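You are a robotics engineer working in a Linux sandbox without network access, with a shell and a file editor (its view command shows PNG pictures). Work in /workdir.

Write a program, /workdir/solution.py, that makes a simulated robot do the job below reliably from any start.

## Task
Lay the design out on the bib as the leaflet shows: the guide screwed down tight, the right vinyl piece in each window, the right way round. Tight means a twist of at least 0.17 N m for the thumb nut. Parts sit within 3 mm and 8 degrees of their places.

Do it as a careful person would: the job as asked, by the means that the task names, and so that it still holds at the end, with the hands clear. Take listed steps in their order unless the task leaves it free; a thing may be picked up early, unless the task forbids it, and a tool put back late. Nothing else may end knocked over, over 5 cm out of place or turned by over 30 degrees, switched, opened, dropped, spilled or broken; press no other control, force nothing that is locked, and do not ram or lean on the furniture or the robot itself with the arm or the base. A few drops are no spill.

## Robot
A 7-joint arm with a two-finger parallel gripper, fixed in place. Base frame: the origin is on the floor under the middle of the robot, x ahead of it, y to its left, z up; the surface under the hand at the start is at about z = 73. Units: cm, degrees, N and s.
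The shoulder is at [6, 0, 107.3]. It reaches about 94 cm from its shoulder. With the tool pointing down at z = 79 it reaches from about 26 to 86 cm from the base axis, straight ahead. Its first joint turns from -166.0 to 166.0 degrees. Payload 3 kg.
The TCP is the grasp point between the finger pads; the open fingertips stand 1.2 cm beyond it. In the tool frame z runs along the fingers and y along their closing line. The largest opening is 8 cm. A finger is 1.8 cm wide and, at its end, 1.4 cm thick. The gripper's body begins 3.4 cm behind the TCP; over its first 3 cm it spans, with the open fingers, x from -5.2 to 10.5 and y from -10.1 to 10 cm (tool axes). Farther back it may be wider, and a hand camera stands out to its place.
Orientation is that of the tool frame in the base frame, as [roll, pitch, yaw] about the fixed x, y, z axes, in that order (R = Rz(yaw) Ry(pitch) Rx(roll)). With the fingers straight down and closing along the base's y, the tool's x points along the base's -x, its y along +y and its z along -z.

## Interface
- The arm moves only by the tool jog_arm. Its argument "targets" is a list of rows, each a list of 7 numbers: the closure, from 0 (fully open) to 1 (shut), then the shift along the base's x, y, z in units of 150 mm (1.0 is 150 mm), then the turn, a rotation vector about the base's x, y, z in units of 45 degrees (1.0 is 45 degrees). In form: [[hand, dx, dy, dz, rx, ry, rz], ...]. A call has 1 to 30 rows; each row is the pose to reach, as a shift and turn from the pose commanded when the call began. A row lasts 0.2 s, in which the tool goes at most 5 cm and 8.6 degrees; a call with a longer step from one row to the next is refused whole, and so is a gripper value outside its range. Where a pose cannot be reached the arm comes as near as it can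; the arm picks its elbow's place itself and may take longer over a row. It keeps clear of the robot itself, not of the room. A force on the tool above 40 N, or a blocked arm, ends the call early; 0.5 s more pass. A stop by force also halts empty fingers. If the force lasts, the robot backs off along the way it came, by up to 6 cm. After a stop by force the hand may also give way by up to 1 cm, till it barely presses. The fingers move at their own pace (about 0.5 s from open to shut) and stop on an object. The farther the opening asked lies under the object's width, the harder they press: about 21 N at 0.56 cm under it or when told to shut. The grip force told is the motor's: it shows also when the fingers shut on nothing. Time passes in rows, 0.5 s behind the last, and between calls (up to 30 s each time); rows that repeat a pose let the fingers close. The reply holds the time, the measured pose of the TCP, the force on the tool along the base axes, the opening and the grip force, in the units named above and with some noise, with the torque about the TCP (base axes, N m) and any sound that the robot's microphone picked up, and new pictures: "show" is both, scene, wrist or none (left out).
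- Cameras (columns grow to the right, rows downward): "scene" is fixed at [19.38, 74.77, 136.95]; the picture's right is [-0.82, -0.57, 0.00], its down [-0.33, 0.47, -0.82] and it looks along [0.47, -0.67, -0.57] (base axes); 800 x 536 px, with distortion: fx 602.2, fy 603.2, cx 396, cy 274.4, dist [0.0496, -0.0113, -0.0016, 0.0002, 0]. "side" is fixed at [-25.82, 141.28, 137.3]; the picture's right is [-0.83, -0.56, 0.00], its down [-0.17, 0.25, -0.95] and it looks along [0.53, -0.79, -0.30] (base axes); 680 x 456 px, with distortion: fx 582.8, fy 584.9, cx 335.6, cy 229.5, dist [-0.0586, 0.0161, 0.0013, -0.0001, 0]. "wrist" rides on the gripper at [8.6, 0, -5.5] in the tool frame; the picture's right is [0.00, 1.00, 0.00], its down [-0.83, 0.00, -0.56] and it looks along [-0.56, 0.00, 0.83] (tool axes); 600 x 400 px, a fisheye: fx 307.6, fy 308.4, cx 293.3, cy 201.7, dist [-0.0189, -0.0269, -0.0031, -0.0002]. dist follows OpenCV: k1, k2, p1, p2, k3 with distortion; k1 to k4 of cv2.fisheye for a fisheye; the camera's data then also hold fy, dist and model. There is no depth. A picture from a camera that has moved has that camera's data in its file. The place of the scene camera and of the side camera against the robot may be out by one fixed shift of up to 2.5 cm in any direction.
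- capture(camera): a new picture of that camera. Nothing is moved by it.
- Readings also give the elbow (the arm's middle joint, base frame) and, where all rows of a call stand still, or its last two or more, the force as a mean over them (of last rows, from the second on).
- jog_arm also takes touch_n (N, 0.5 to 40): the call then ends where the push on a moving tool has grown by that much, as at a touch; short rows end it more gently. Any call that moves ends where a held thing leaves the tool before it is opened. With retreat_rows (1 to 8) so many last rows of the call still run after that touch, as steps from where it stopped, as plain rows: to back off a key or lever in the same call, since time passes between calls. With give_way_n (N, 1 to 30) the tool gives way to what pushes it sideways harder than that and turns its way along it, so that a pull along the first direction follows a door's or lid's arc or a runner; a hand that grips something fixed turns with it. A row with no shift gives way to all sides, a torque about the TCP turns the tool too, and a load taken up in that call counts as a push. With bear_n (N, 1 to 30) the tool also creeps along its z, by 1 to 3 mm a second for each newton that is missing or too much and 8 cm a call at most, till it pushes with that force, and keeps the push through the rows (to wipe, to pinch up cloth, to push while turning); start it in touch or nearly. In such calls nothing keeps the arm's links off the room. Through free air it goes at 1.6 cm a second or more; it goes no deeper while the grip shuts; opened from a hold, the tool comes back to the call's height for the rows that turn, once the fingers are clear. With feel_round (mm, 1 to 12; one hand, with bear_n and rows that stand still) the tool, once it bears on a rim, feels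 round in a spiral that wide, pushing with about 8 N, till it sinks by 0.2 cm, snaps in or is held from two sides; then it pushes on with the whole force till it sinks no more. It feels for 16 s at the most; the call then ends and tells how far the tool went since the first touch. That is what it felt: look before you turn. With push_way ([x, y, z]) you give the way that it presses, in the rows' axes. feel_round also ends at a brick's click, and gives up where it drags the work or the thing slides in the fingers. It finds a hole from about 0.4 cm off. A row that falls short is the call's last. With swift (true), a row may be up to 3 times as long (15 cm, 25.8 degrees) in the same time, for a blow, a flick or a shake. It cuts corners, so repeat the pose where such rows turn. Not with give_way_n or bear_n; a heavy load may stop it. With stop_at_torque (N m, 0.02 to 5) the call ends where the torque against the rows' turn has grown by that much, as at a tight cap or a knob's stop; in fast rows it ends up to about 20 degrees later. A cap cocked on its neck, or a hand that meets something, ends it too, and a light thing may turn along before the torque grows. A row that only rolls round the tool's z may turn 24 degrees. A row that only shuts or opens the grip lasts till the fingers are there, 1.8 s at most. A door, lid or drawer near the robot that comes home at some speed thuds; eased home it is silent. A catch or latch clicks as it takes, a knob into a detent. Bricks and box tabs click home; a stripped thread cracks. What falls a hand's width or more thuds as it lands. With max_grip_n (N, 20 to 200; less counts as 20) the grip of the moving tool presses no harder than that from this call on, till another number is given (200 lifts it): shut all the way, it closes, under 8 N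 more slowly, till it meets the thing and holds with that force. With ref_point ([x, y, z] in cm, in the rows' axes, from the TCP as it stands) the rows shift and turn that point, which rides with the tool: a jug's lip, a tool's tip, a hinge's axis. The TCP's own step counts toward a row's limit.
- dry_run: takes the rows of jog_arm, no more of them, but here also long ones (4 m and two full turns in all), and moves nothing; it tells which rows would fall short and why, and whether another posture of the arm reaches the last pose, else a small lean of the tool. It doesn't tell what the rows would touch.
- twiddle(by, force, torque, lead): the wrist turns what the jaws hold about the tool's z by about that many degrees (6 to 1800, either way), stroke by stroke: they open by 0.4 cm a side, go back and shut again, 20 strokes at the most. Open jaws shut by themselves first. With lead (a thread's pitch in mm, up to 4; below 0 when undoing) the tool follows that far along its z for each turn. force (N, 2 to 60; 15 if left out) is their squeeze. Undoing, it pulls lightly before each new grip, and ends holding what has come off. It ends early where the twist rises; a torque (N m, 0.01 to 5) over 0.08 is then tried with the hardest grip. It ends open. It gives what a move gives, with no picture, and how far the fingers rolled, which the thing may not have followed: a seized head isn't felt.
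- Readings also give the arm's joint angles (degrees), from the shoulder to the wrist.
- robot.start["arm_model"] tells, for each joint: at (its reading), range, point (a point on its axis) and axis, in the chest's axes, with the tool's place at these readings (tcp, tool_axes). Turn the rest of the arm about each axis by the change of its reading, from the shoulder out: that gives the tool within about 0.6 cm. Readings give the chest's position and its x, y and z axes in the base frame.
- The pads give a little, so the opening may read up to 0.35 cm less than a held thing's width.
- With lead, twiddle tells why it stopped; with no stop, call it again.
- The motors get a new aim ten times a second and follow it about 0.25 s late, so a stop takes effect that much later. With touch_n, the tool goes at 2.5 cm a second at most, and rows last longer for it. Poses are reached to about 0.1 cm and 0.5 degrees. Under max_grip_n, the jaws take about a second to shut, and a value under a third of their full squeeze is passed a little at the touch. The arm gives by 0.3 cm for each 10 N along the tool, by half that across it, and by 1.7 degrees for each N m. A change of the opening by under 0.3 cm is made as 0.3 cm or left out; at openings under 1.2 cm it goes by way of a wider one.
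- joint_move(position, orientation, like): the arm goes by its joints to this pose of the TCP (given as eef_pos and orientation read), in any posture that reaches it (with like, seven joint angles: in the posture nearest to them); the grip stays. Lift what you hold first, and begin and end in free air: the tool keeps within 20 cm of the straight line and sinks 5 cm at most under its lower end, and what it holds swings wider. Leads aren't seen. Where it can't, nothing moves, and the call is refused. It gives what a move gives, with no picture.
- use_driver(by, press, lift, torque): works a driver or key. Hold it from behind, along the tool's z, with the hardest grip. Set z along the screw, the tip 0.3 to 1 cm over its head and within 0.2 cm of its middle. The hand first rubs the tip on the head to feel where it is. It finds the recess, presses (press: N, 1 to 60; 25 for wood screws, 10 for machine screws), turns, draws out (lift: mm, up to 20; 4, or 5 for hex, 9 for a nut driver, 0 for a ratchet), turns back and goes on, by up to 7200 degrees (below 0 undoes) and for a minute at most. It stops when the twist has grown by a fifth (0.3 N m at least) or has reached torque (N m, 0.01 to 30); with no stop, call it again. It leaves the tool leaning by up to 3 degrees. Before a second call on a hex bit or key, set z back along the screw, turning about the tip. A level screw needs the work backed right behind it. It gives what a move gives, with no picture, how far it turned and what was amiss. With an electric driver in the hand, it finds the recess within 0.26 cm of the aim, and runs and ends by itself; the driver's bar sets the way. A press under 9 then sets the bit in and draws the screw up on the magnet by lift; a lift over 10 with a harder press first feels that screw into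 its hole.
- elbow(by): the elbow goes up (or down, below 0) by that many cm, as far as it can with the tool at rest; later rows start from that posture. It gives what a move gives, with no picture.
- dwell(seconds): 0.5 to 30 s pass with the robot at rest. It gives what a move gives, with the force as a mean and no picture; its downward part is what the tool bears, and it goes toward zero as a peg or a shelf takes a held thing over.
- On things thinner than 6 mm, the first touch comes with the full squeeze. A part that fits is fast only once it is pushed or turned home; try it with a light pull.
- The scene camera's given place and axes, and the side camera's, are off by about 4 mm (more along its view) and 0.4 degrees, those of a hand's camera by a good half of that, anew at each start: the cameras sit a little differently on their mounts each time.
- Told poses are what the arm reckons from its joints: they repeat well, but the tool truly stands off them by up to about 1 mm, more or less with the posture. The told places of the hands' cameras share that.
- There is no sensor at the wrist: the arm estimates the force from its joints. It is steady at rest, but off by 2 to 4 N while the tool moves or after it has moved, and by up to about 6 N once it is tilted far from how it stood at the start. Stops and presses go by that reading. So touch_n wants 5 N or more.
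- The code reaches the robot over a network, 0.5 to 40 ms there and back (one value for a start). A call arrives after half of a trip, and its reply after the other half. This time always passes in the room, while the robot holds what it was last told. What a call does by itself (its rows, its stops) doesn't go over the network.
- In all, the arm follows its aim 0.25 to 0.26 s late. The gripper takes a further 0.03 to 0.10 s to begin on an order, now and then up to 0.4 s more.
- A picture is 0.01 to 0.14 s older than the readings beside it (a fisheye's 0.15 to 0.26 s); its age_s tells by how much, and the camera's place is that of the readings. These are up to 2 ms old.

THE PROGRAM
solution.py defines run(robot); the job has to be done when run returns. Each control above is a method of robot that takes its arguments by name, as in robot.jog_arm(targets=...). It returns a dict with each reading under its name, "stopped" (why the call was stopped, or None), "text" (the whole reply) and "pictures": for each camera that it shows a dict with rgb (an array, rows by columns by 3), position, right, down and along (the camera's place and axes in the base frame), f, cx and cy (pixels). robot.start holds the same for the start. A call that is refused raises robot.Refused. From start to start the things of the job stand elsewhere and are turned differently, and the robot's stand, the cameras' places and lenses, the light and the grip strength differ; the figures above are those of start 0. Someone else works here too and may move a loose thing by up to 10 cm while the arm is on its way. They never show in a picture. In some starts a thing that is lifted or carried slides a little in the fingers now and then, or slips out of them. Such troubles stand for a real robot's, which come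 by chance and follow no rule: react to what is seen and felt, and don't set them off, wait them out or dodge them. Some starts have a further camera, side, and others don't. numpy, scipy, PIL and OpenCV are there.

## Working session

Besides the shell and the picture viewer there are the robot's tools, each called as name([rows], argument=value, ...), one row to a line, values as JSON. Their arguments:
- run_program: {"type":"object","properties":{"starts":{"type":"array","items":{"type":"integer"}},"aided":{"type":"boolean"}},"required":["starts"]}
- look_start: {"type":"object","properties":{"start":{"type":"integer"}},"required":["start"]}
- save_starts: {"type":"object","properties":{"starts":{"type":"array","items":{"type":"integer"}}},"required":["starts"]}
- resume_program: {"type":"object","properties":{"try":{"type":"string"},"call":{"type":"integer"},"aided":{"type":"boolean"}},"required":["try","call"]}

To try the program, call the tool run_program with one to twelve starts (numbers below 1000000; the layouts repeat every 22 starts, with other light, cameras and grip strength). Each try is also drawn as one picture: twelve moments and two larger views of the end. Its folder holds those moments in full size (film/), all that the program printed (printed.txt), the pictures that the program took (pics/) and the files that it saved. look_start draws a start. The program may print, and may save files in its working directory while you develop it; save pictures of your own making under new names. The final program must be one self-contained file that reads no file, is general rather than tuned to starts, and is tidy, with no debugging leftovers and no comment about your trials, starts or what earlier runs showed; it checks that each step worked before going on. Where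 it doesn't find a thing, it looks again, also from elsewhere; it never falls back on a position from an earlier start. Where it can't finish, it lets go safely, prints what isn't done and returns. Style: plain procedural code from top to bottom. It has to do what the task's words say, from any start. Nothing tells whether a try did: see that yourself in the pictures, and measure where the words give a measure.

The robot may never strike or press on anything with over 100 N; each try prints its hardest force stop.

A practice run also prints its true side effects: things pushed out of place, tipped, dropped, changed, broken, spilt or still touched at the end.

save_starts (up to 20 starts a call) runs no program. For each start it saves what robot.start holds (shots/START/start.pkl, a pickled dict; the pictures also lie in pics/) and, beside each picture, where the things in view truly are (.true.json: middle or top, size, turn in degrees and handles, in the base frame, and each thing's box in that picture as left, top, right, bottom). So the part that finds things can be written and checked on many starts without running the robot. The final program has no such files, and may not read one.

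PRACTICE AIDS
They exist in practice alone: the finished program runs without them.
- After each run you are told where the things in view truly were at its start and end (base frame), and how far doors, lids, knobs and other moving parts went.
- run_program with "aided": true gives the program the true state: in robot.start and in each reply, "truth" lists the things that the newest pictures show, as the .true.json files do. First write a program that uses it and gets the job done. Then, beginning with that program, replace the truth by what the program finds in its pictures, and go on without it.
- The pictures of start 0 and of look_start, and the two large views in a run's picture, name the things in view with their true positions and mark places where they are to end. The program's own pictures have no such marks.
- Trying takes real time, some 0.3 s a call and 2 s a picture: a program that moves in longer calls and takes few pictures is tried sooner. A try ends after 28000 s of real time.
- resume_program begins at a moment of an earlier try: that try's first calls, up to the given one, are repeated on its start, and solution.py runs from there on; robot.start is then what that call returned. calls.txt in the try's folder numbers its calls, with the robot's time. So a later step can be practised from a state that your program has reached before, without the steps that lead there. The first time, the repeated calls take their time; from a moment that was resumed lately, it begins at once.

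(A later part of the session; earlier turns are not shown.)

```bash
cd /workdir && wc -l src/*.py dev/debug.py && cat src/p1_geometry.py src/p5_motion.py
```

```text
  128 src/p1_geometry.py
  169 src/p2_things.py
  105 src/p3_camera.py
  123 src/p4_finders.py
  215 src/p5_motion.py
  343 src/p6_steps.py
   65 dev/debug.py
 1148 total
"""Lays the vinyl design out on the bib: guide on the studs, nuts tight, eight pieces in their windows.

Units are cm and degrees. A pose is a 4 x 4 matrix in the base frame.
"""
from functools import partial
from itertools import combinations, product
from types import SimpleNamespace

import cv2
import numpy as np
from scipy.ndimage import gaussian_filter1d, map_coordinates
from scipy.optimize import least_squares
from scipy.spatial.transform import Rotation

# The robot, from its description.
DESK = 73.0
SHOULDER = np.array([6.0, 0.0, 107.3])
WRIST_BACK, WRIST_ASIDE, WRIST_REACH = 21.0, 8.8, 71.3
WIND_MIDDLE, WIND_PLAY = 45.0, 152.0
DOWN = np.diag([-1.0, 1.0, -1.0])
UP = np.array([0.0, 0.0, 1.0])
HULL = np.array([*product((-3.3, -1.1, 1.1, 3.3), np.linspace(-10.2, 10.2, 11), (-3.6, -9.0)), (-5.2, -2, -5), (-5.2, 2, -5)]
                + [(x, y, z) for x, z in ((6.0, -6.0), (8.2, -3.4), (10.6, -4.8), (10.6, -8.0)) for y in (-1.8, 1.8)])
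FINGERTIPS = np.array([(0.0, -5.4, 1.2), (0.0, 0.0, 1.2), (0.0, 5.4, 1.2)])


class Trouble(Exception):
    """A step that did not work."""


# ---------------------------------------------------------------- poses

def pose(place, turn=np.eye(3)):
    matrix = np.eye(4)
    matrix[:3, :3], matrix[:3, 3] = turn, place
    return matrix


def rotation(vector):
    return Rotation.from_rotvec(vector, degrees=True).as_matrix()


def turn_between(a, b):
    """Rotation vector, in base axes, that takes pose a to pose b."""
    return Rotation.from_matrix(b[:3, :3] @ a[:3, :3].T).as_rotvec(degrees=True)


def flat(x, y, z, yaw=0.0):
    return pose((x, y, z), rotation(UP * yaw))


def shifted(matrix, by):
    return pose(matrix[:3, 3] + by, matrix[:3, :3])


def carried(matrix, points):
    return np.asarray(points, float) @ matrix[:3, :3].T + matrix[:3, 3]


def inverse(matrix):
    return np.linalg.inv(matrix)


def heading(vector):
    return np.degrees(np.arctan2(vector[1], vector[0]))


def wrapped(angle):
    return (angle + 180.0) % 360.0 - 180.0


def slope(matrix):
    return np.degrees(np.arccos(min(1.0, abs(matrix[2, 2]))))


def levelled(matrix):
    return flat(*matrix[:3, 3], heading(matrix[:3, 0]))


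def apart(a, b):
    return np.linalg.norm(a[:2, 3] - b[:2, 3])


def hand(yaw, pitch=0.0):
    """Fingers down, turned by yaw, then pitched about their closing line (above 0 lowers the camera)."""
    return rotation(UP * yaw) @ rotation((0.0, -pitch, 0.0)) @ DOWN


def outward(place):
    way = (place - SHOULDER) * (1, 1, 0)
    return way / np.linalg.norm(way)


def lean_and_yaw(tool):
    """The tool's lean (a rotation vector) and its yaw, counted the way that the last joint is wound."""
    axis = np.cross(-UP, tool[:3, 2])
    lean = axis / max(np.linalg.norm(axis), 1e-9) * slope(tool)
    middle = heading(outward(tool[:3, 3])) + WIND_MIDDLE
    return lean, middle + wrapped(heading(-rotation(-lean) @ tool[:3, 0]) - middle)


def stretch(tool):
    """How far the wrist would be beyond its reach, and how far the last joint is from its middle."""
    along = tool[:3, 2]
    flange = tool[:3, 3] - WRIST_BACK * along - SHOULDER
    aside = flange - (flange @ along) * along
    wind = np.degrees(np.arctan2(np.cross(aside, tool[:3, 0]) @ along, -aside @ tool[:3, 0]))
    return np.hypot(np.linalg.norm(aside) - WRIST_ASIDE, flange @ along) - WRIST_REACH, abs(wrapped(wind - WIND_MIDDLE))


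def within_reach(tool):
    """The pose, drawn toward the robot as far as is needed."""
    while stretch(tool)[0] > 0:
        tool = shifted(tool, -outward(tool[:3, 3]) * (stretch(tool)[0] + 0.05))
    return tool


def route(start, goal, step=4.5, turn=8.0):
    """Poses from start to goal that ease in and out and keep the last joint within its range."""
    (lean0, yaw0), (lean1, yaw1) = lean_and_yaw(start), lean_and_yaw(goal)
    way = goal[:3, 3] - start[:3, 3]
    angle = np.hypot(np.linalg.norm(lean1 - lean0), yaw1 - yaw0)
    count = int(np.ceil(max(np.linalg.norm(way) / step, angle / turn, 1e-6)))
    speeds = np.r_[0.3, 0.7, np.ones(count - 2), 0.7, 0.3] if count > 2 else np.ones(count)
    return [within_reach(pose(start[:3, 3] + way * part,
                              rotation(lean0 + (lean1 - lean0) * part) @ hand(yaw0 + (yaw1 - yaw0) * part)))
            for part in np.cumsum(speeds[:-1]) / speeds.sum()] + [goal]



# ---------------------------------------------------------------- moving the arm

def note(job, reading):
    job.reading = reading
    job.tool = pose(reading['eef_pos'], Rotation.from_euler('xyz', reading['orientation'], degrees=True).as_matrix())


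def is_at(job, goal, leeway):
    """Whether the tool is within leeway (cm, and six times as many degrees) of goal."""
    return np.linalg.norm((goal - job.tool)[:3, 3]) < leeway and np.linalg.norm(turn_between(job.tool, goal)) < 6 * leeway


def follow(job, poses, **options):
    """Runs through the poses and comes to rest; gives the reason if the robot stopped short."""
    goal = poses[-1]
    rows = [[job.closure, *(step[:3, 3] - job.aim[:3, 3]) / 15, *turn_between(job.aim, step) / 45]
            for step in poses + [goal] * 4]
    note(job, job.robot.jog_arm(targets=np.array(rows).tolist(), **options))
    stopped = job.reading['stopped']
    job.aim = goal if is_at(job, goal, 0.2) and not stopped else job.tool
    if job.held and 'left the tool' in (stopped or ''):
        raise lost(job)
    return stopped


def lost(job):
    """Notes where the held thing was when it got away; gives the mishap."""
    name, job.held = job.held, None
    job.last_seen[name] = [(job.tool @ job.in_hand)[:3, 3] * (1, 1, 0) + (DESK + 1) * UP] + job.last_seen[name][-1:]
    return Trouble(f'the {name} is not in the fingers')


def move(job, *stops):
    """Goes through free air by way of these poses."""
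    for goal in stops:
        for _ in range(3):
            if not np.allclose(job.aim, goal) and follow(job, route(job.aim, goal, 3.0 if job.held else 4.5)[:26]):
                raise Trouble(f'the arm stopped on its way ({job.reading["stopped"]})')
        if not is_at(job, goal, 3):
            raise Trouble('the arm does not get there')


def creep(job, goal, **options):
    """A short, exact move, in steps just long enough for the arm to follow each."""
    way, turn = goal[:3, 3] - job.aim[:3, 3], turn_between(job.aim, goal)
    count = int(np.clip(max(np.linalg.norm(way) / 0.14, np.linalg.norm(turn) / 4), 1, 26))
    stopped = follow(job, [pose(job.aim[:3, 3] + way * part, rotation(turn * part) @ job.aim[:3, :3])
                           for part in np.arange(1, count + 1) / count], **options)
    job.aim = job.tool
    return stopped


def jaws(job, opening):
    job.closure = 1 - opening / 8
    follow(job, [job.aim])


def room(job, points):
    """How far points stay off the leaflet, and above the trays' contents, the jig and the guide's knob."""
    gaps = [points[:, 2] - DESK - 2.6]
    if job.leaflet is not None:
        gaps.append(leaflet_gap(job, points))
    for frame, middle, half, top in ((job.jig, 0, (16, 11), 4.5), (job.guide, KNOB, (2, 2), KNOB_TOP)):
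        if frame is not None:
            local = carried(inverse(frame), points) - middle
            gaps.append(np.maximum((abs(local[:, :2]) - half).max(1), local[:, 2] - top))
    return np.min(gaps)


def leaflet_gap(job, points):
    local = carried(inverse(job.leaflet), points)
    return np.maximum(local[:, 2], abs(local[:, 1]) - LEAFLET_WIDTH / 2)


def load(job):
    """The hand and what it holds, as points in the tool's frame."""
    return np.concatenate([HULL, carried(job.in_hand, LOOKS[job.held].body) if job.held else FINGERTIPS])


def strain(job, tool):
    """How awkward a pose is for the arm; infinite where it is out of reach or the hand's body would touch something."""
    beyond, wind = stretch(tool)
    if beyond > 0 or wind > WIND_PLAY or room(job, carried(tool, HULL)) < 0.5:
        return np.inf
    return (4 * max(0, 3 - leaflet_gap(job, carried(tool, HULL)).min()) + 4 * max(0, beyond + 1)
            + max(0, wind + 12 - WIND_PLAY) + wind / 100)


def drawn_back(job, tool):
    """The pose, drawn toward the robot till it is within reach and clear of the leaflet."""
    while job.leaflet is not None and leaflet_gap(job, carried(tool, load(job))).min() < 2:
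        tool = shifted(tool, (-0.5, 0, 0))
    return within_reach(tool)


def travel(job, goal):
    """Goes up, across and down to goal, by the lowest and straightest way that is clear."""
    points = load(job)
    for rise, back in sorted(product(np.arange(0, 16, 0.5), (0, 4, 8, 14)), key=lambda way: way[0] + way[1] / 4):
        height = max(job.aim[2, 3], goal[2, 3]) + rise
        start, end = (shifted(tool, UP * (height - tool[2, 3])) for tool in (job.aim, goal))
        stops = [start, shifted(start, (-back, 0, 0)), shifted(end, (-back, 0, 0)), end]
        if all(room(job, carried(tool, points)) > 0.8 for a, b in zip(stops, stops[1:]) for tool in [a] + route(a, b, 1.5, 6)):
            move(job, *stops)
            if abs(job.reading['joint angles'][2]) > 20 and job.held:
                note(job, job.robot.elbow(by=5))
            return move(job, goal)
    raise Trouble('no way there is clear')


def straighten(job):
    """Once the elbow has wandered aside, brings the arm upright again, high over the desk."""
    if abs(job.reading['joint angles'][2]) > 25:
        way = outward(job.aim[:3, 3])
        travel(job, pose(SHOULDER * (1, 1, 0) + 56 * way + (DESK + 21) * UP, hand(heading(way) + WIND_MIDDLE)))
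        note(job, job.robot.joint_move(position=job.reading['eef_pos'], orientation=job.reading['orientation'],
                                       like=[heading(way), 15, 0, 120, 0, 45, -WIND_MIDDLE]))
        job.aim = job.tool


# ---------------------------------------------------------------- looking

def snap(job):
    """A new picture from the hand, with the camera's pose."""
    view = make_view(job.robot.capture(camera='wrist')['pictures']['wrist'], job.tool, job.reading['grip_width'],
                     job.mount, job.white)
    return view, job.tool @ job.mount


def look_at(job, place, distance, wind=0.0, pitch=-10.0):
    """A picture of a place from that distance; wind turns the camera round it, from the robot's side."""
    turn = hand(heading(outward(place)) + wind, pitch)
    ahead = job.mount[:3, 3] + distance * rotation((0, -26, 0)) @ UP
    straighten(job)
    travel(job, drawn_back(job, pose(place - turn @ ahead, turn)))
    return snap(job)


def survey(job):
    """Pictures of the whole desk from above, each time from other places."""
    aside, wind = ((0, 0), (12, 20), (-12, -20))[job.surveys % 3]
    job.surveys += 1
    job.views = []
    jaws(job, 8)
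    for x, pitch, ys in ((42, -15, (-33, -5, 23, 50)), (62, -10, (50, 23, -5, -33))):
        for y in ys:
            straighten(job)
            travel(job, within_reach(pose((x, y + aside, DESK + 27), hand(wind, pitch))))
            job.views.append(snap(job)[0])


def over_jig(job, thing):
    return job.jig is not None and bool((abs(carried(inverse(job.jig), thing[:3, 3])[:2]) < PAD.max(0)).all())


def candidates(job, name, view, middle, radius):
    """Matches for a thing that lies on the desk, in a tray or on the jig."""
    camera, rest = view.tool @ job.mount, DESK + LOOKS[name].rest
    if name == 'jig':
        return matches(name, view, camera, rest, middle, radius)
    return [(score, thing) for on_jig, z in ((False, rest + 0.3), (True, rest + BIB_TOP + 0.15))
            for score, thing in matches(name, view, camera, z, middle, radius)
            if over_jig(job, thing) == on_jig and all(apart(thing, done) > 1.2 for done in job.finished)]


def measure(name, guess, shots, doubt=0.4):
    """A lying thing's pose, fitted to pictures; None if they do not show it near the guess."""
    look = LOOKS[name]
    spans = [span for span in (12, 8, 5, 3) if span < 2 + 15 * doubt] + [2, 2]
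    thing, share = fit(look.outline, guess, shots, (doubt, doubt, doubt, 2, 2, 8 * doubt), spans)
    return thing if share > 0.6 else None


def spot(job, name, place, attempt=0):
    """Looks at a place from close by; gives the thing's pose and the picture if it is there or near."""
    wind, pitch = ((0, -10), (60, -5), (-60, -5), (150, -10))[attempt % 4]
    jaws(job, 8)
    shot = look_at(job, place, LOOKS[name].distance, wind, pitch)
    for _, guess in sorted(candidates(job, name, shot[0], place, 13), key=lambda match: -match[0]):
        thing = measure(name, guess, [shot], 0.7)
        if thing is not None and (name not in GLYPHS or resembles(name, thing, shot)):
            return thing, shot
    return None


def find(job, name):
    """Finds a thing: where it was last, then where the survey shows its like, then by new surveys."""
    for attempt in range(job.attempt, job.attempt + 4):
        found = [match for view in job.views
                 for match in candidates(job, name, view, (view.tool @ job.mount)[:3, 3] + (12, 0, 0), 22)]
        places = [thing[:3, 3] for _, thing in sorted(found, key=lambda match: -match[0])]
        places = [place for place in places if all(np.linalg.norm(place - old) > 2.5 for old in job.emptied)]
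        places, visited = job.last_seen.get(name, []) + places, []
        for place in places:
            if len(visited) < 5 and all(np.linalg.norm(place - old) > 4 for old in visited):
                visited.append(place)
                sighting = spot(job, name, place, attempt)
                if sighting:
                    job.last_seen[name] = [sighting[0][:3, 3]]
                    return sighting
        if attempt > job.attempt:
            job.emptied = []
            survey(job)
    raise Trouble(f'the {name} is nowhere to be seen')


def clutter(shot, place, offsets):
    """How much detail a picture shows at these offsets from a place; bare ground gives about 0."""
    view, camera = shot
    places = pixels(view, carried(inverse(camera), place + np.c_[offsets, np.zeros(len(offsets))]))
    grey = cv2.GaussianBlur(np.log(view.rgb + 10), (0, 0), 1.5)
    detail = np.hypot(*np.gradient(grey, axis=(0, 1))).max(2)
    return np.where(in_sight(view, places), map_coordinates(detail, places.T[::-1], order=1), 0.02).mean()
```

```bash
cd /workdir && cat src/p6_steps.py dev/debug.py
```

```text
# ---------------------------------------------------------------- picking up and setting down

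def grasp_pose(name, thing, turn, pitch):
    """The tool on a thing's grip, turned against the thing and pitched, with the fingertips as high as ever."""
    hand_turn = hand(heading(thing[:3, 0]) + turn, pitch)
    tips = carried(thing, LOOKS[name].grip) + UP * 0.9 * abs(np.sin(np.radians(pitch)))
    return pose(tips - 1.2 * hand_turn[:, 2], hand_turn)


def skew(turn):
    """How far a closing line is off the thing's y."""
    return wrapped(2 * turn) / 2


def plan_grasp(job, name, thing, target, shot):
    """The turn and pitch of the handiest grasp; a tab that is taken askew turns square to the jaws."""
    if name == 'nut':
        pads = np.array([(x, side * y, 0) for x, y, side in product((-1, 0, 1), np.arange(1.9, 3.4, 0.1), (-1, 1))])
        turns = {turn: 400 * clutter(shot, thing[:3, 3], carried(flat(0, 0, 0, heading(thing[:3, 0]) + turn), pads)[:, :2])
                 for turn in range(0, 360, 10)}
    elif name == 'guide':
        turns = {turn: 0.1 * abs(skew(turn)) for turn in range(0, 360, 5)}
    else:
        turns = {turn: abs(skew(turn)) for turn in range(0, 360, 5) if abs(skew(turn)) <= 35}
    best = (np.inf, 0, 0)
    for cost, turn, pitch in sorted((cost + abs(pitch) * (0.5 + abs(pitch) / 100), turn, pitch)
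                                    for (turn, cost), pitch in product(turns.items(), range(-39, 40, 3))):
        if cost >= best[0]:
            break
        cost += strain(job, grasp_pose(name, thing, turn, pitch))
        if name != 'nut' and cost < best[0]:
            held_turn = turn if name == 'guide' else turn - skew(turn)
            cost += min(strain(job, grasp_pose(name, target, held_turn, pitch)), 200 if name == 'guide' else 25)
        best = min(best, (cost, turn, pitch))
    if best[0] == np.inf:
        raise Trouble(f'the {name} is out of reach')
    return best[1:]


def check_hold(job):
    """Measures how the held thing sits in the fingers; gives the picture with that thing masked."""
    look, (view, camera) = LOOKS[job.held], snap(job)
    spread = (0.2, 0.1, 0.2, 2, 3, 2) if job.held == 'guide' else (0.15, 0.04, 0.15, 1, 3, 1)
    best = fit(look.outline, job.in_hand, [(view, job.mount)], spread, (8, 5, 3, 2, 2))
    if best[1] < 0.8:
        for slide, swing in product((0, 0.3, 0.6), (0, 4, -4, 9, -9, 16, -16)):
            guess = pose((0, 0, slide), rotation((0, swing, 0))) @ job.in_hand
            best = max(best, fit(look.outline, guess, [(view, job.mount)], spread, (12, 8, 5, 3, 2, 2)), key=lambda trial: trial[1])
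    if best[1] < 0.5:
        if job.reading['grip_width'] < 0.02 + look.width / 4:
            raise lost(job)
        raise Trouble(f'the {job.held} does not sit well in the fingers')
    job.in_hand = best[0]
    if job.held != 'guide':
        hide(view, carried(inverse(job.mount) @ job.in_hand, look.body))
    return view, camera


def pick_up(job, name, target):
    """Finds a thing and takes it, in a way that suits the target if there is one such."""
    look = LOOKS[name]
    thing, shot = find(job, name)
    turn, pitch = plan_grasp(job, name, thing, target, shot)
    askew = skew(turn) if name in WINDOWS else 0
    jaws(job, look.width + 0.9 + 1.8 * abs(np.sin(np.radians(askew))))
    for height in (6, 2.5):
        travel(job, shifted(grasp_pose(name, thing, turn, pitch), UP * height))
        shots = [shot, snap(job)]
        if measure(name, thing, shots[1:]) is None:
            raise Trouble(f'the {name} is no longer where it was')
        thing = fit(look.outline, thing, shots, (0.3, 0.3, 0.3, 1, 1, 3), (5, 3, 2, 2))[0]
        shot = shots[1]
    grasp = grasp_pose(name, thing, turn, pitch)
    creep(job, shifted(grasp, UP * 2))
    if not is_at(job, shifted(grasp, UP * 2), 0.3):
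        raise Trouble(f'the arm does not get over the {name}')
    if creep(job, grasp, touch_n=8):
        if job.tool[2, 3] - grasp[2, 3] > 0.55:
            raise Trouble(f'the fingers met something beside the {name}')
        creep(job, shifted(job.tool, UP * 0.15))
    jaws(job, 0)
    job.held, job.source = name, job.tool
    job.emptied.append(thing[:3, 3])
    gripped = carried(inverse(job.tool), carried(thing, look.grip)) * (1, 0, 1)
    job.in_hand = pose(gripped, job.tool[:3, :3].T @ flat(0, 0, 0, heading(thing[:3, 0]) + askew)[:3, :3]) @ pose(-look.grip)
    if name == 'guide':
        job.guide = None
    move(job, shifted(job.aim, UP * 1.5))
    check_hold(job)


def holding(job, target):
    """The tool's pose that has the held thing at target."""
    return target @ inverse(job.in_hand)


def put(job, target, height):
    """Carries the held thing to that height over target, lines it up, lowers it and lets go.

    Where it catches on a rim, it is lifted, measured again and tried a little aside.
    """
    travel(job, shifted(holding(job, target), UP * (height + 1.5)))
    check_hold(job)
    for aside in ((0, 0), (0.05, 0), (-0.05, 0), (0, 0.06), (0, -0.06), (0.12, 0), (-0.12, 0)):
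        creep(job, shifted(holding(job, target), UP * height))
        shot = check_hold(job)
        if job.guide is not None and over_jig(job, target):
            on_guide = inverse(job.guide) @ target
            remeasure_guide(job, [shot])
            target = job.guide @ on_guide
        tool = holding(job, target @ pose((*aside, 0)))
        creep(job, shifted(tool, UP * (height - 0.2)))
        if not is_at(job, shifted(tool, UP * (height - 0.2)), 0.2):
            raise Trouble(f'the arm does not get the {job.held} over its place')
        creep(job, tool, touch_n=8)
        if job.tool[2, 3] - tool[2, 3] < 0.25:
            job.last_seen[job.held] = [target[:3, 3]]
            return release(job)
    raise Trouble(f'the {job.held} does not go down into its place')


def release(job):
    name, job.held = job.held, None
    jaws(job, LOOKS[name].width + 0.7)
    creep(job, shifted(job.aim, UP * 2.5))


def let_go(job):
    """After a mishap: sets down what is still held where it was taken from, and clears the hand."""
    if job.held:
        job.last_seen[job.held] = [(job.source @ job.in_hand)[:3, 3]]
        travel(job, shifted(job.source, UP * 2))
        creep(job, job.source, touch_n=6)
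        release(job)
    move(job, shifted(job.aim, UP * max(0, DESK + 12 - job.aim[2, 3])))


def take_anew(job, name, target):
    """Sets the held piece down on bare desk near the robot, and takes it again in a handier way."""
    yaws = heading(target[:3, 0]) + np.array([0, 30, -30, 60, -60, 90, -90, 180])
    middle = outward(job.jig[:3, 3]) * 38 + UP * DESK
    yaw = next(yaw for yaw in yaws if strain(job, shifted(holding(job, flat(*middle, yaw)), UP * 6)) < 4)
    travel(job, shifted(holding(job, flat(*middle, yaw)), UP * 9))
    shot = check_hold(job)
    ground = np.array([*product(np.arange(-4.5, 4.6, 0.25), repeat=2)])
    places = [flat(*middle + (x, y, 0), yaw) for x, y in product((-4, 0, 4), (-10, -5, 0, 5, 10))]
    place = min(places, key=lambda place: clutter(shot, place[:3, 3], ground) + strain(job, holding(job, place)) / 2000)
    put(job, place, 0.8)
    pick_up(job, name, target)


# ---------------------------------------------------------------- the steps

def get_bearings(job):
    """Surveys the desk, evens out the camera's colours and finds the leaflet."""
    job.white = np.ones(3, np.float32)
    survey(job)
    desk = np.median([view.rgb[100:250, 150:450] for view in job.views[:4]], (0, 1, 2))
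    job.white = desk / desk.mean()
    for view in job.views:
        view.rgb /= job.white
    job.leaflet = find_leaflet([(view, view.tool @ job.mount) for view in job.views[4:]])
    if job.leaflet is None:
        raise Trouble('the leaflet is nowhere to be seen')


def calibrate(job):
    """Finds how the camera sits on the hand, from pictures of the guide from all round."""
    job.guide, _ = find(job, 'guide')
    sightings = []
    for wind, pitch, distance in ((-90, 0, 16), (-60, 18, 18), (0, -18, 23), (10, 0, 15),
                                  (80, -20, 22), (110, 15, 18), (185, 0, 16), (185, -22, 22)):
        view, camera = look_at(job, job.guide[:3, 3], distance, wind, pitch)
        guide = measure('guide', job.guide, [(view, camera)], 1.0)
        if guide is None:
            raise Trouble('the guide is no longer where it was')
        sightings.append((view.tool, inverse(camera) @ guide))

    def misses(change):
        mount, guide = nudged(job.mount, change[:6]), nudged(job.guide, change[6:])
        seen = [tool @ mount @ in_camera for tool, in_camera in sightings]
        return np.concatenate([change[:3] / 0.5, change[3:6] / 0.4]
                              + [np.r_[(one - guide)[:3, 3] / 0.03, turn_between(guide, one) / 0.15] for one in seen])
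    best = least_squares(misses, np.zeros(12), loss='soft_l1')
    if abs(best.fun[6:]).max() > 5:
        raise Trouble('the pictures of the guide do not agree')
    job.mount = nudged(job.mount, best.x[:6])


def remeasure_guide(job, shots):
    """Brings the seated guide's pose up to date on close pictures."""
    guide, share = fit(guide_outline, job.guide, shots, (0.1, 0.1, 0.03, 0.05, 0.05, 0.3), (5, 3, 2, 2))
    if share < 0.5:
        raise Trouble('the guide is no longer where it was')
    job.guide = levelled(guide)


def inspect(job, place, distance=15):
    """Pictures of a place on the seated guide from two sides, on which the guide is measured anew."""
    jaws(job, 8)
    shots = [look_at(job, place, distance, wind + (0, 45, -45)[job.attempt % 3], -4) for wind in (100, 0)]
    remeasure_guide(job, shots)
    return shots


def seat_guide(job):
    jig, shot = find(job, 'jig')
    job.jig = levelled(fit(jig_outline, jig, [shot, look_at(job, jig[:3, 3], 22, 90)], (0.3, 0.3, 0.3, 0.01, 0.01, 1), (5, 3, 2, 2))[0])
    pick_up(job, 'guide', job.jig @ SEAT)
    travel(job, within_reach(holding(job, job.jig @ SEAT @ pose((0, 0, 7)))))
    jig, share = fit(jig_outline, job.jig, [check_hold(job)], (0.1, 0.1, 0.02, 0.01, 0.01, 0.2), (5, 3, 2, 2))
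    if share < 0.5 or apart(jig, job.jig) > 0.2:
        raise Trouble('the jig is no longer where it was')
    put(job, job.jig @ SEAT, STUD_TOP - BIB_TOP + 0.7)
    jaws(job, 8)
    shot = look_at(job, carried(job.jig @ SEAT, (0, 0, 0)), 20)
    guide = measure('guide', job.jig @ SEAT, [shot])
    if guide is None or abs(carried(inverse(job.jig @ SEAT) @ guide, [(*hole, 0) for hole in HOLES] + [KNOB])
                            - ([(*hole, 0) for hole in HOLES] + [KNOB])).max() > 0.25:
        raise Trouble('the guide does not sit on both studs')
    job.guide = levelled(guide)


def find_stud(job, hole):
    """Looks at the stud in this hole; gives its pose at the guide's top, in the guide's frame, and its nut's pose."""
    shots = inspect(job, carried(job.guide, (*hole, 0)))
    job.jig = fit(jig_outline, job.jig, shots, (0.2, 0.2, 0.02, 0.01, 0.01, 0.5), (8, 5, 3, 2, 2))[0]
    offset = carried(inverse(job.guide) @ job.jig @ SEAT, (*hole, 0))[:2] - hole
    stud = pose((*hole + np.clip(offset, -0.15, 0.15), 0))
    nut, share = fit(nut_outline, shifted(job.guide @ stud, UP * NUT_TRAVEL / 2), shots, (0.08, 0.08, 0.3, 1, 1, 1), (5, 3, 2, 2))
    return stud, nut if share > 0.55 else None


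def fasten(job, hole):
    stud, nut = find_stud(job, hole)
    if nut is None:
        pick_up(job, 'nut', None)
        seat = min((stud @ flat(0, 0, NUT_TRAVEL, yaw) for yaw in range(0, 360, 10)),
                   key=lambda seat: strain(job, holding(job, job.guide @ seat)))
        put(job, job.guide @ seat, 1.3)
        stud, nut = find_stud(job, hole)
        if nut is None:
            raise Trouble('the nut does not sit on its stud')
    place = np.r_[nut[:2, 3], job.guide[2, 3] + 1.9]
    jaws(job, 2 * NUT_RADIUS + 1.2)
    travel(job, pose(place + UP * 2.5, hand(heading(outward(place)) + WIND_MIDDLE)))
    for _ in range(5):
        if creep(job, pose(place, hand(heading(-job.aim[:3, 0]))), touch_n=8):
            raise Trouble('the fingers met something beside the nut')
        if twiddle(job, 1800, 0.19):
            break
    else:
        raise Trouble('the nut does not get tight')
    twiddle(job, 60, 0.26)
    creep(job, shifted(job.aim, UP * 2.5))
    stud, nut = find_stud(job, hole)
    if nut is None or nut[2, 3] - job.guide[2, 3] > 0.6 * NUT_TRAVEL:
        raise Trouble('the nut is not down on the guide')
    job.finished.append(nut)
    job.last_seen['nut'] = []


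def twiddle(job, by, torque):
    """Screws the nut on; tells whether the twist rose to torque."""
    note(job, job.robot.twiddle(by=by, force=20, torque=torque, lead=1.0))
    job.aim, job.closure = job.tool, 1 - job.reading['grip_width'] / 8
    return 'rose to the torque' in (job.reading['stopped'] or '')


def window(job, name):
    return job.guide @ pose((*WINDOWS[name], -GUIDE_THICKNESS))


def lies_in_window(job, name, shots):
    """Whether the pictures show the piece flat on the bib, in its window and the right way round."""
    target = window(job, name)
    piece = measure(name, target, shots, 0.2)
    return (piece is not None and apart(piece, target) < 0.2 and abs(piece[2, 3] - target[2, 3]) < 0.18
            and slope(piece) < 3.5 and abs(turn_between(target, piece)[2]) < 4)


def lay_piece(job, name):
    if name in job.laid and lies_in_window(job, name, inspect(job, window(job, name)[:3, 3])):
        return
    job.laid.discard(name)
    pick_up(job, name, window(job, name))
    if strain(job, holding(job, window(job, name))) == np.inf:
        take_anew(job, name, window(job, name))
    put(job, window(job, name), 0.85)
    job.laid.add(name)
    if not lies_in_window(job, name, [snap(job), *inspect(job, window(job, name)[:3, 3])]):
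        raise Trouble(f'the {name} does not seem to lie in its window')


def review(job):
    """Looks over the finished design, and sees to any piece that is in doubt."""
    shots = inspect(job, job.guide[:3, 3], 18)
    for name in [name for name in WINDOWS if not lies_in_window(job, name, shots)]:
        lay_piece(job, name)


def persist(job, step, *arguments):
    """Does a step, and after a mishap does it again, up to eight times."""
    for job.attempt in range(8):
        try:
            if job.attempt:
                let_go(job)
            return step(job, *arguments)
        except (Trouble, job.robot.Refused) as trouble:
            print(f'Mishap: {trouble}.')
    raise Trouble('it went wrong eight times')


def withdraw(job):
    let_go(job)
    jaws(job, 8)
    travel(job, pose((50, job.aim[1, 3], DESK + 25), hand(0)))


def run(robot):
    job = SimpleNamespace(robot=robot, closure=0.0, held=None, in_hand=None, source=None, attempt=0, surveys=0,
                          leaflet=None, jig=None, guide=None, last_seen={}, emptied=[], finished=[], laid=set())
    note(job, robot.start)
    picture = robot.start['pictures']['wrist']
    job.aim = job.tool
    job.mount = inverse(job.tool) @ pose(picture['position'], Rotation.from_matrix(
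        np.transpose([picture['right'], picture['down'], picture['along']])).as_matrix())
    steps = [('looking round', get_bearings), ('checking the camera', calibrate), ('the guide', seat_guide),
             *((f'nut {k + 1}', fasten, hole) for k, hole in enumerate(HOLES)),
             *((f'the {name}', lay_piece, name) for name in WINDOWS), ('the last look', review)]
    try:
        while steps:
            persist(job, *steps[0][1:])
            steps.pop(0)
        print('Done.')
    except Trouble as trouble:
        print(f'Stopped, as {trouble}. Not done:', ', '.join(step[0] for step in steps))
    try:
        persist(job, withdraw)
    except Trouble:
        print('The hand could not be drawn clear.')


# ================================================================ development only
import pickle as _pickle, traceback as _traceback, sys as _sys
_LOG = []
_run, _snap, _fit, _persist, _follow, _plan, _twiddle, _lies, _creep, _res = run, snap, fit, persist, follow, plan_grasp, twiddle, lies_in_window, creep, resembles
_JOB = [None]
_STD = ('clock', 'eef_pos', 'orientation', 'ft_force', 'mean force', 'moment', 'grip_width', 'finger_force', 'joint', 'elbow', 'chest')
np.set_printoptions(suppress=True, linewidth=200, precision=2)
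_trace = open('trace.txt', 'w')
def _say(*a):
    _trace.write(' '.join(str(x) for x in a) + '\n'); _trace.flush()
def _six(T): return np.r_[T[:3, 3], Rotation.from_matrix(T[:3, :3]).as_euler('xyz', degrees=True)]
def _stack(): return '>'.join(f.name for f in _traceback.extract_stack()[:-2] if f.name in globals() and f.name not in ('run', 'persist', 'snap', 'fit'))
class _Spy:
    def __init__(s, r): s.r = r; s.start = r.start; s.Refused = r.Refused; s.n = 0
    def __getattr__(s, k):
        def call(**a):
            s.n += 1
            if k in ('elbow', 'joint_move'): _say('  POSTURE', k, _JOB[0].reading['joint angles'])
            s.last = getattr(s.r, k)(**a); return s.last
        return call
def snap(job):
    shot = _snap(job); r = job.robot.last
    _LOG.append(dict(tag=_stack(), pic=r['pictures']['wrist'], read={k: v for k, v in job.reading.items() if k not in ('pictures', 'arm_model')},
                     truth=r.get('truth'), mount=job.mount, white=job.white, held=job.held, in_hand=job.in_hand))
    _say('#%d call %d' % (len(_LOG) - 1, job.robot.n), _stack(), _six(job.tool), 'w', job.reading['grip_width'], 'q3', job.reading['joint angles'][2])
    return shot
def fit(outline, guess, shots, spread, spans):
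    T, q = _fit(outline, guess, shots, spread, spans)
    _say('     fit', getattr(outline, '__name__', 'piece')[:5], _sys._getframe(1).f_code.co_name, len(shots), 'q %.2f' % q, _six(T), 'd', T[:3, 3] - guess[:3, 3], turn_between(guess, T))
    return T, q
def persist(job, step, *a):
    _JOB[0] = job
    _say('==', step.__name__, a, 'call', job.robot.n, 'clock', job.reading['clock'])
    return _persist(job, step, *a)
def follow(job, poses, **o):
    r = _follow(job, poses, **o)
    if poses:
        e = job.tool[:3, 3] - poses[-1][:3, 3]
        if r or np.linalg.norm(e) > .15: _say('  !! call', job.robot.n, _stack(), r and r[:60], e, job.reading.get('mean force'), 'w', job.reading['grip_width'], np.round(stretch(poses[-1]), 1))
    t = [l for l in job.reading['text'].split('\n') if not l.startswith(_STD + ('stopped',))]
    if t: _say('  TEXT', t)
    return r
def plan_grasp(job, name, *a):
    r = _plan(job, name, *a); _say('  PLAN', name, r); return r
def twiddle(job, *a):
    r = _twiddle(job, *a); _say('  TW', a, job.reading['fingers rolled'], job.reading['stopped'], _six(job.tool)); return r
def lies_in_window(job, name, shots):
    r = _lies(job, name, shots); _say('  LIES', name, r); return r
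def resembles(name, *a):
    r = _res(name, *a); _say('  RESEMBLES', name, r); return r
def creep(job, goal, **o):
    r = _creep(job, goal, **o)
    if _sys._getframe(1).f_code.co_name == 'put': _say('  creep', 'DOWN' if o else '', 'STOP' if r else '', job.tool[:3, 3] - goal[:3, 3], turn_between(goal, job.tool), job.reading.get('mean force'))
    return r
_print = print
def print(*a):
    _print(*a); _say('PRINT', *a)
def run(robot):
    try:
        _run(_Spy(robot))
    finally:
        _say('END clock', _JOB[0].reading['clock'], 'mount', _six(_JOB[0].mount))
        _pickle.dump(_LOG, open('log.pkl', 'wb'))
```

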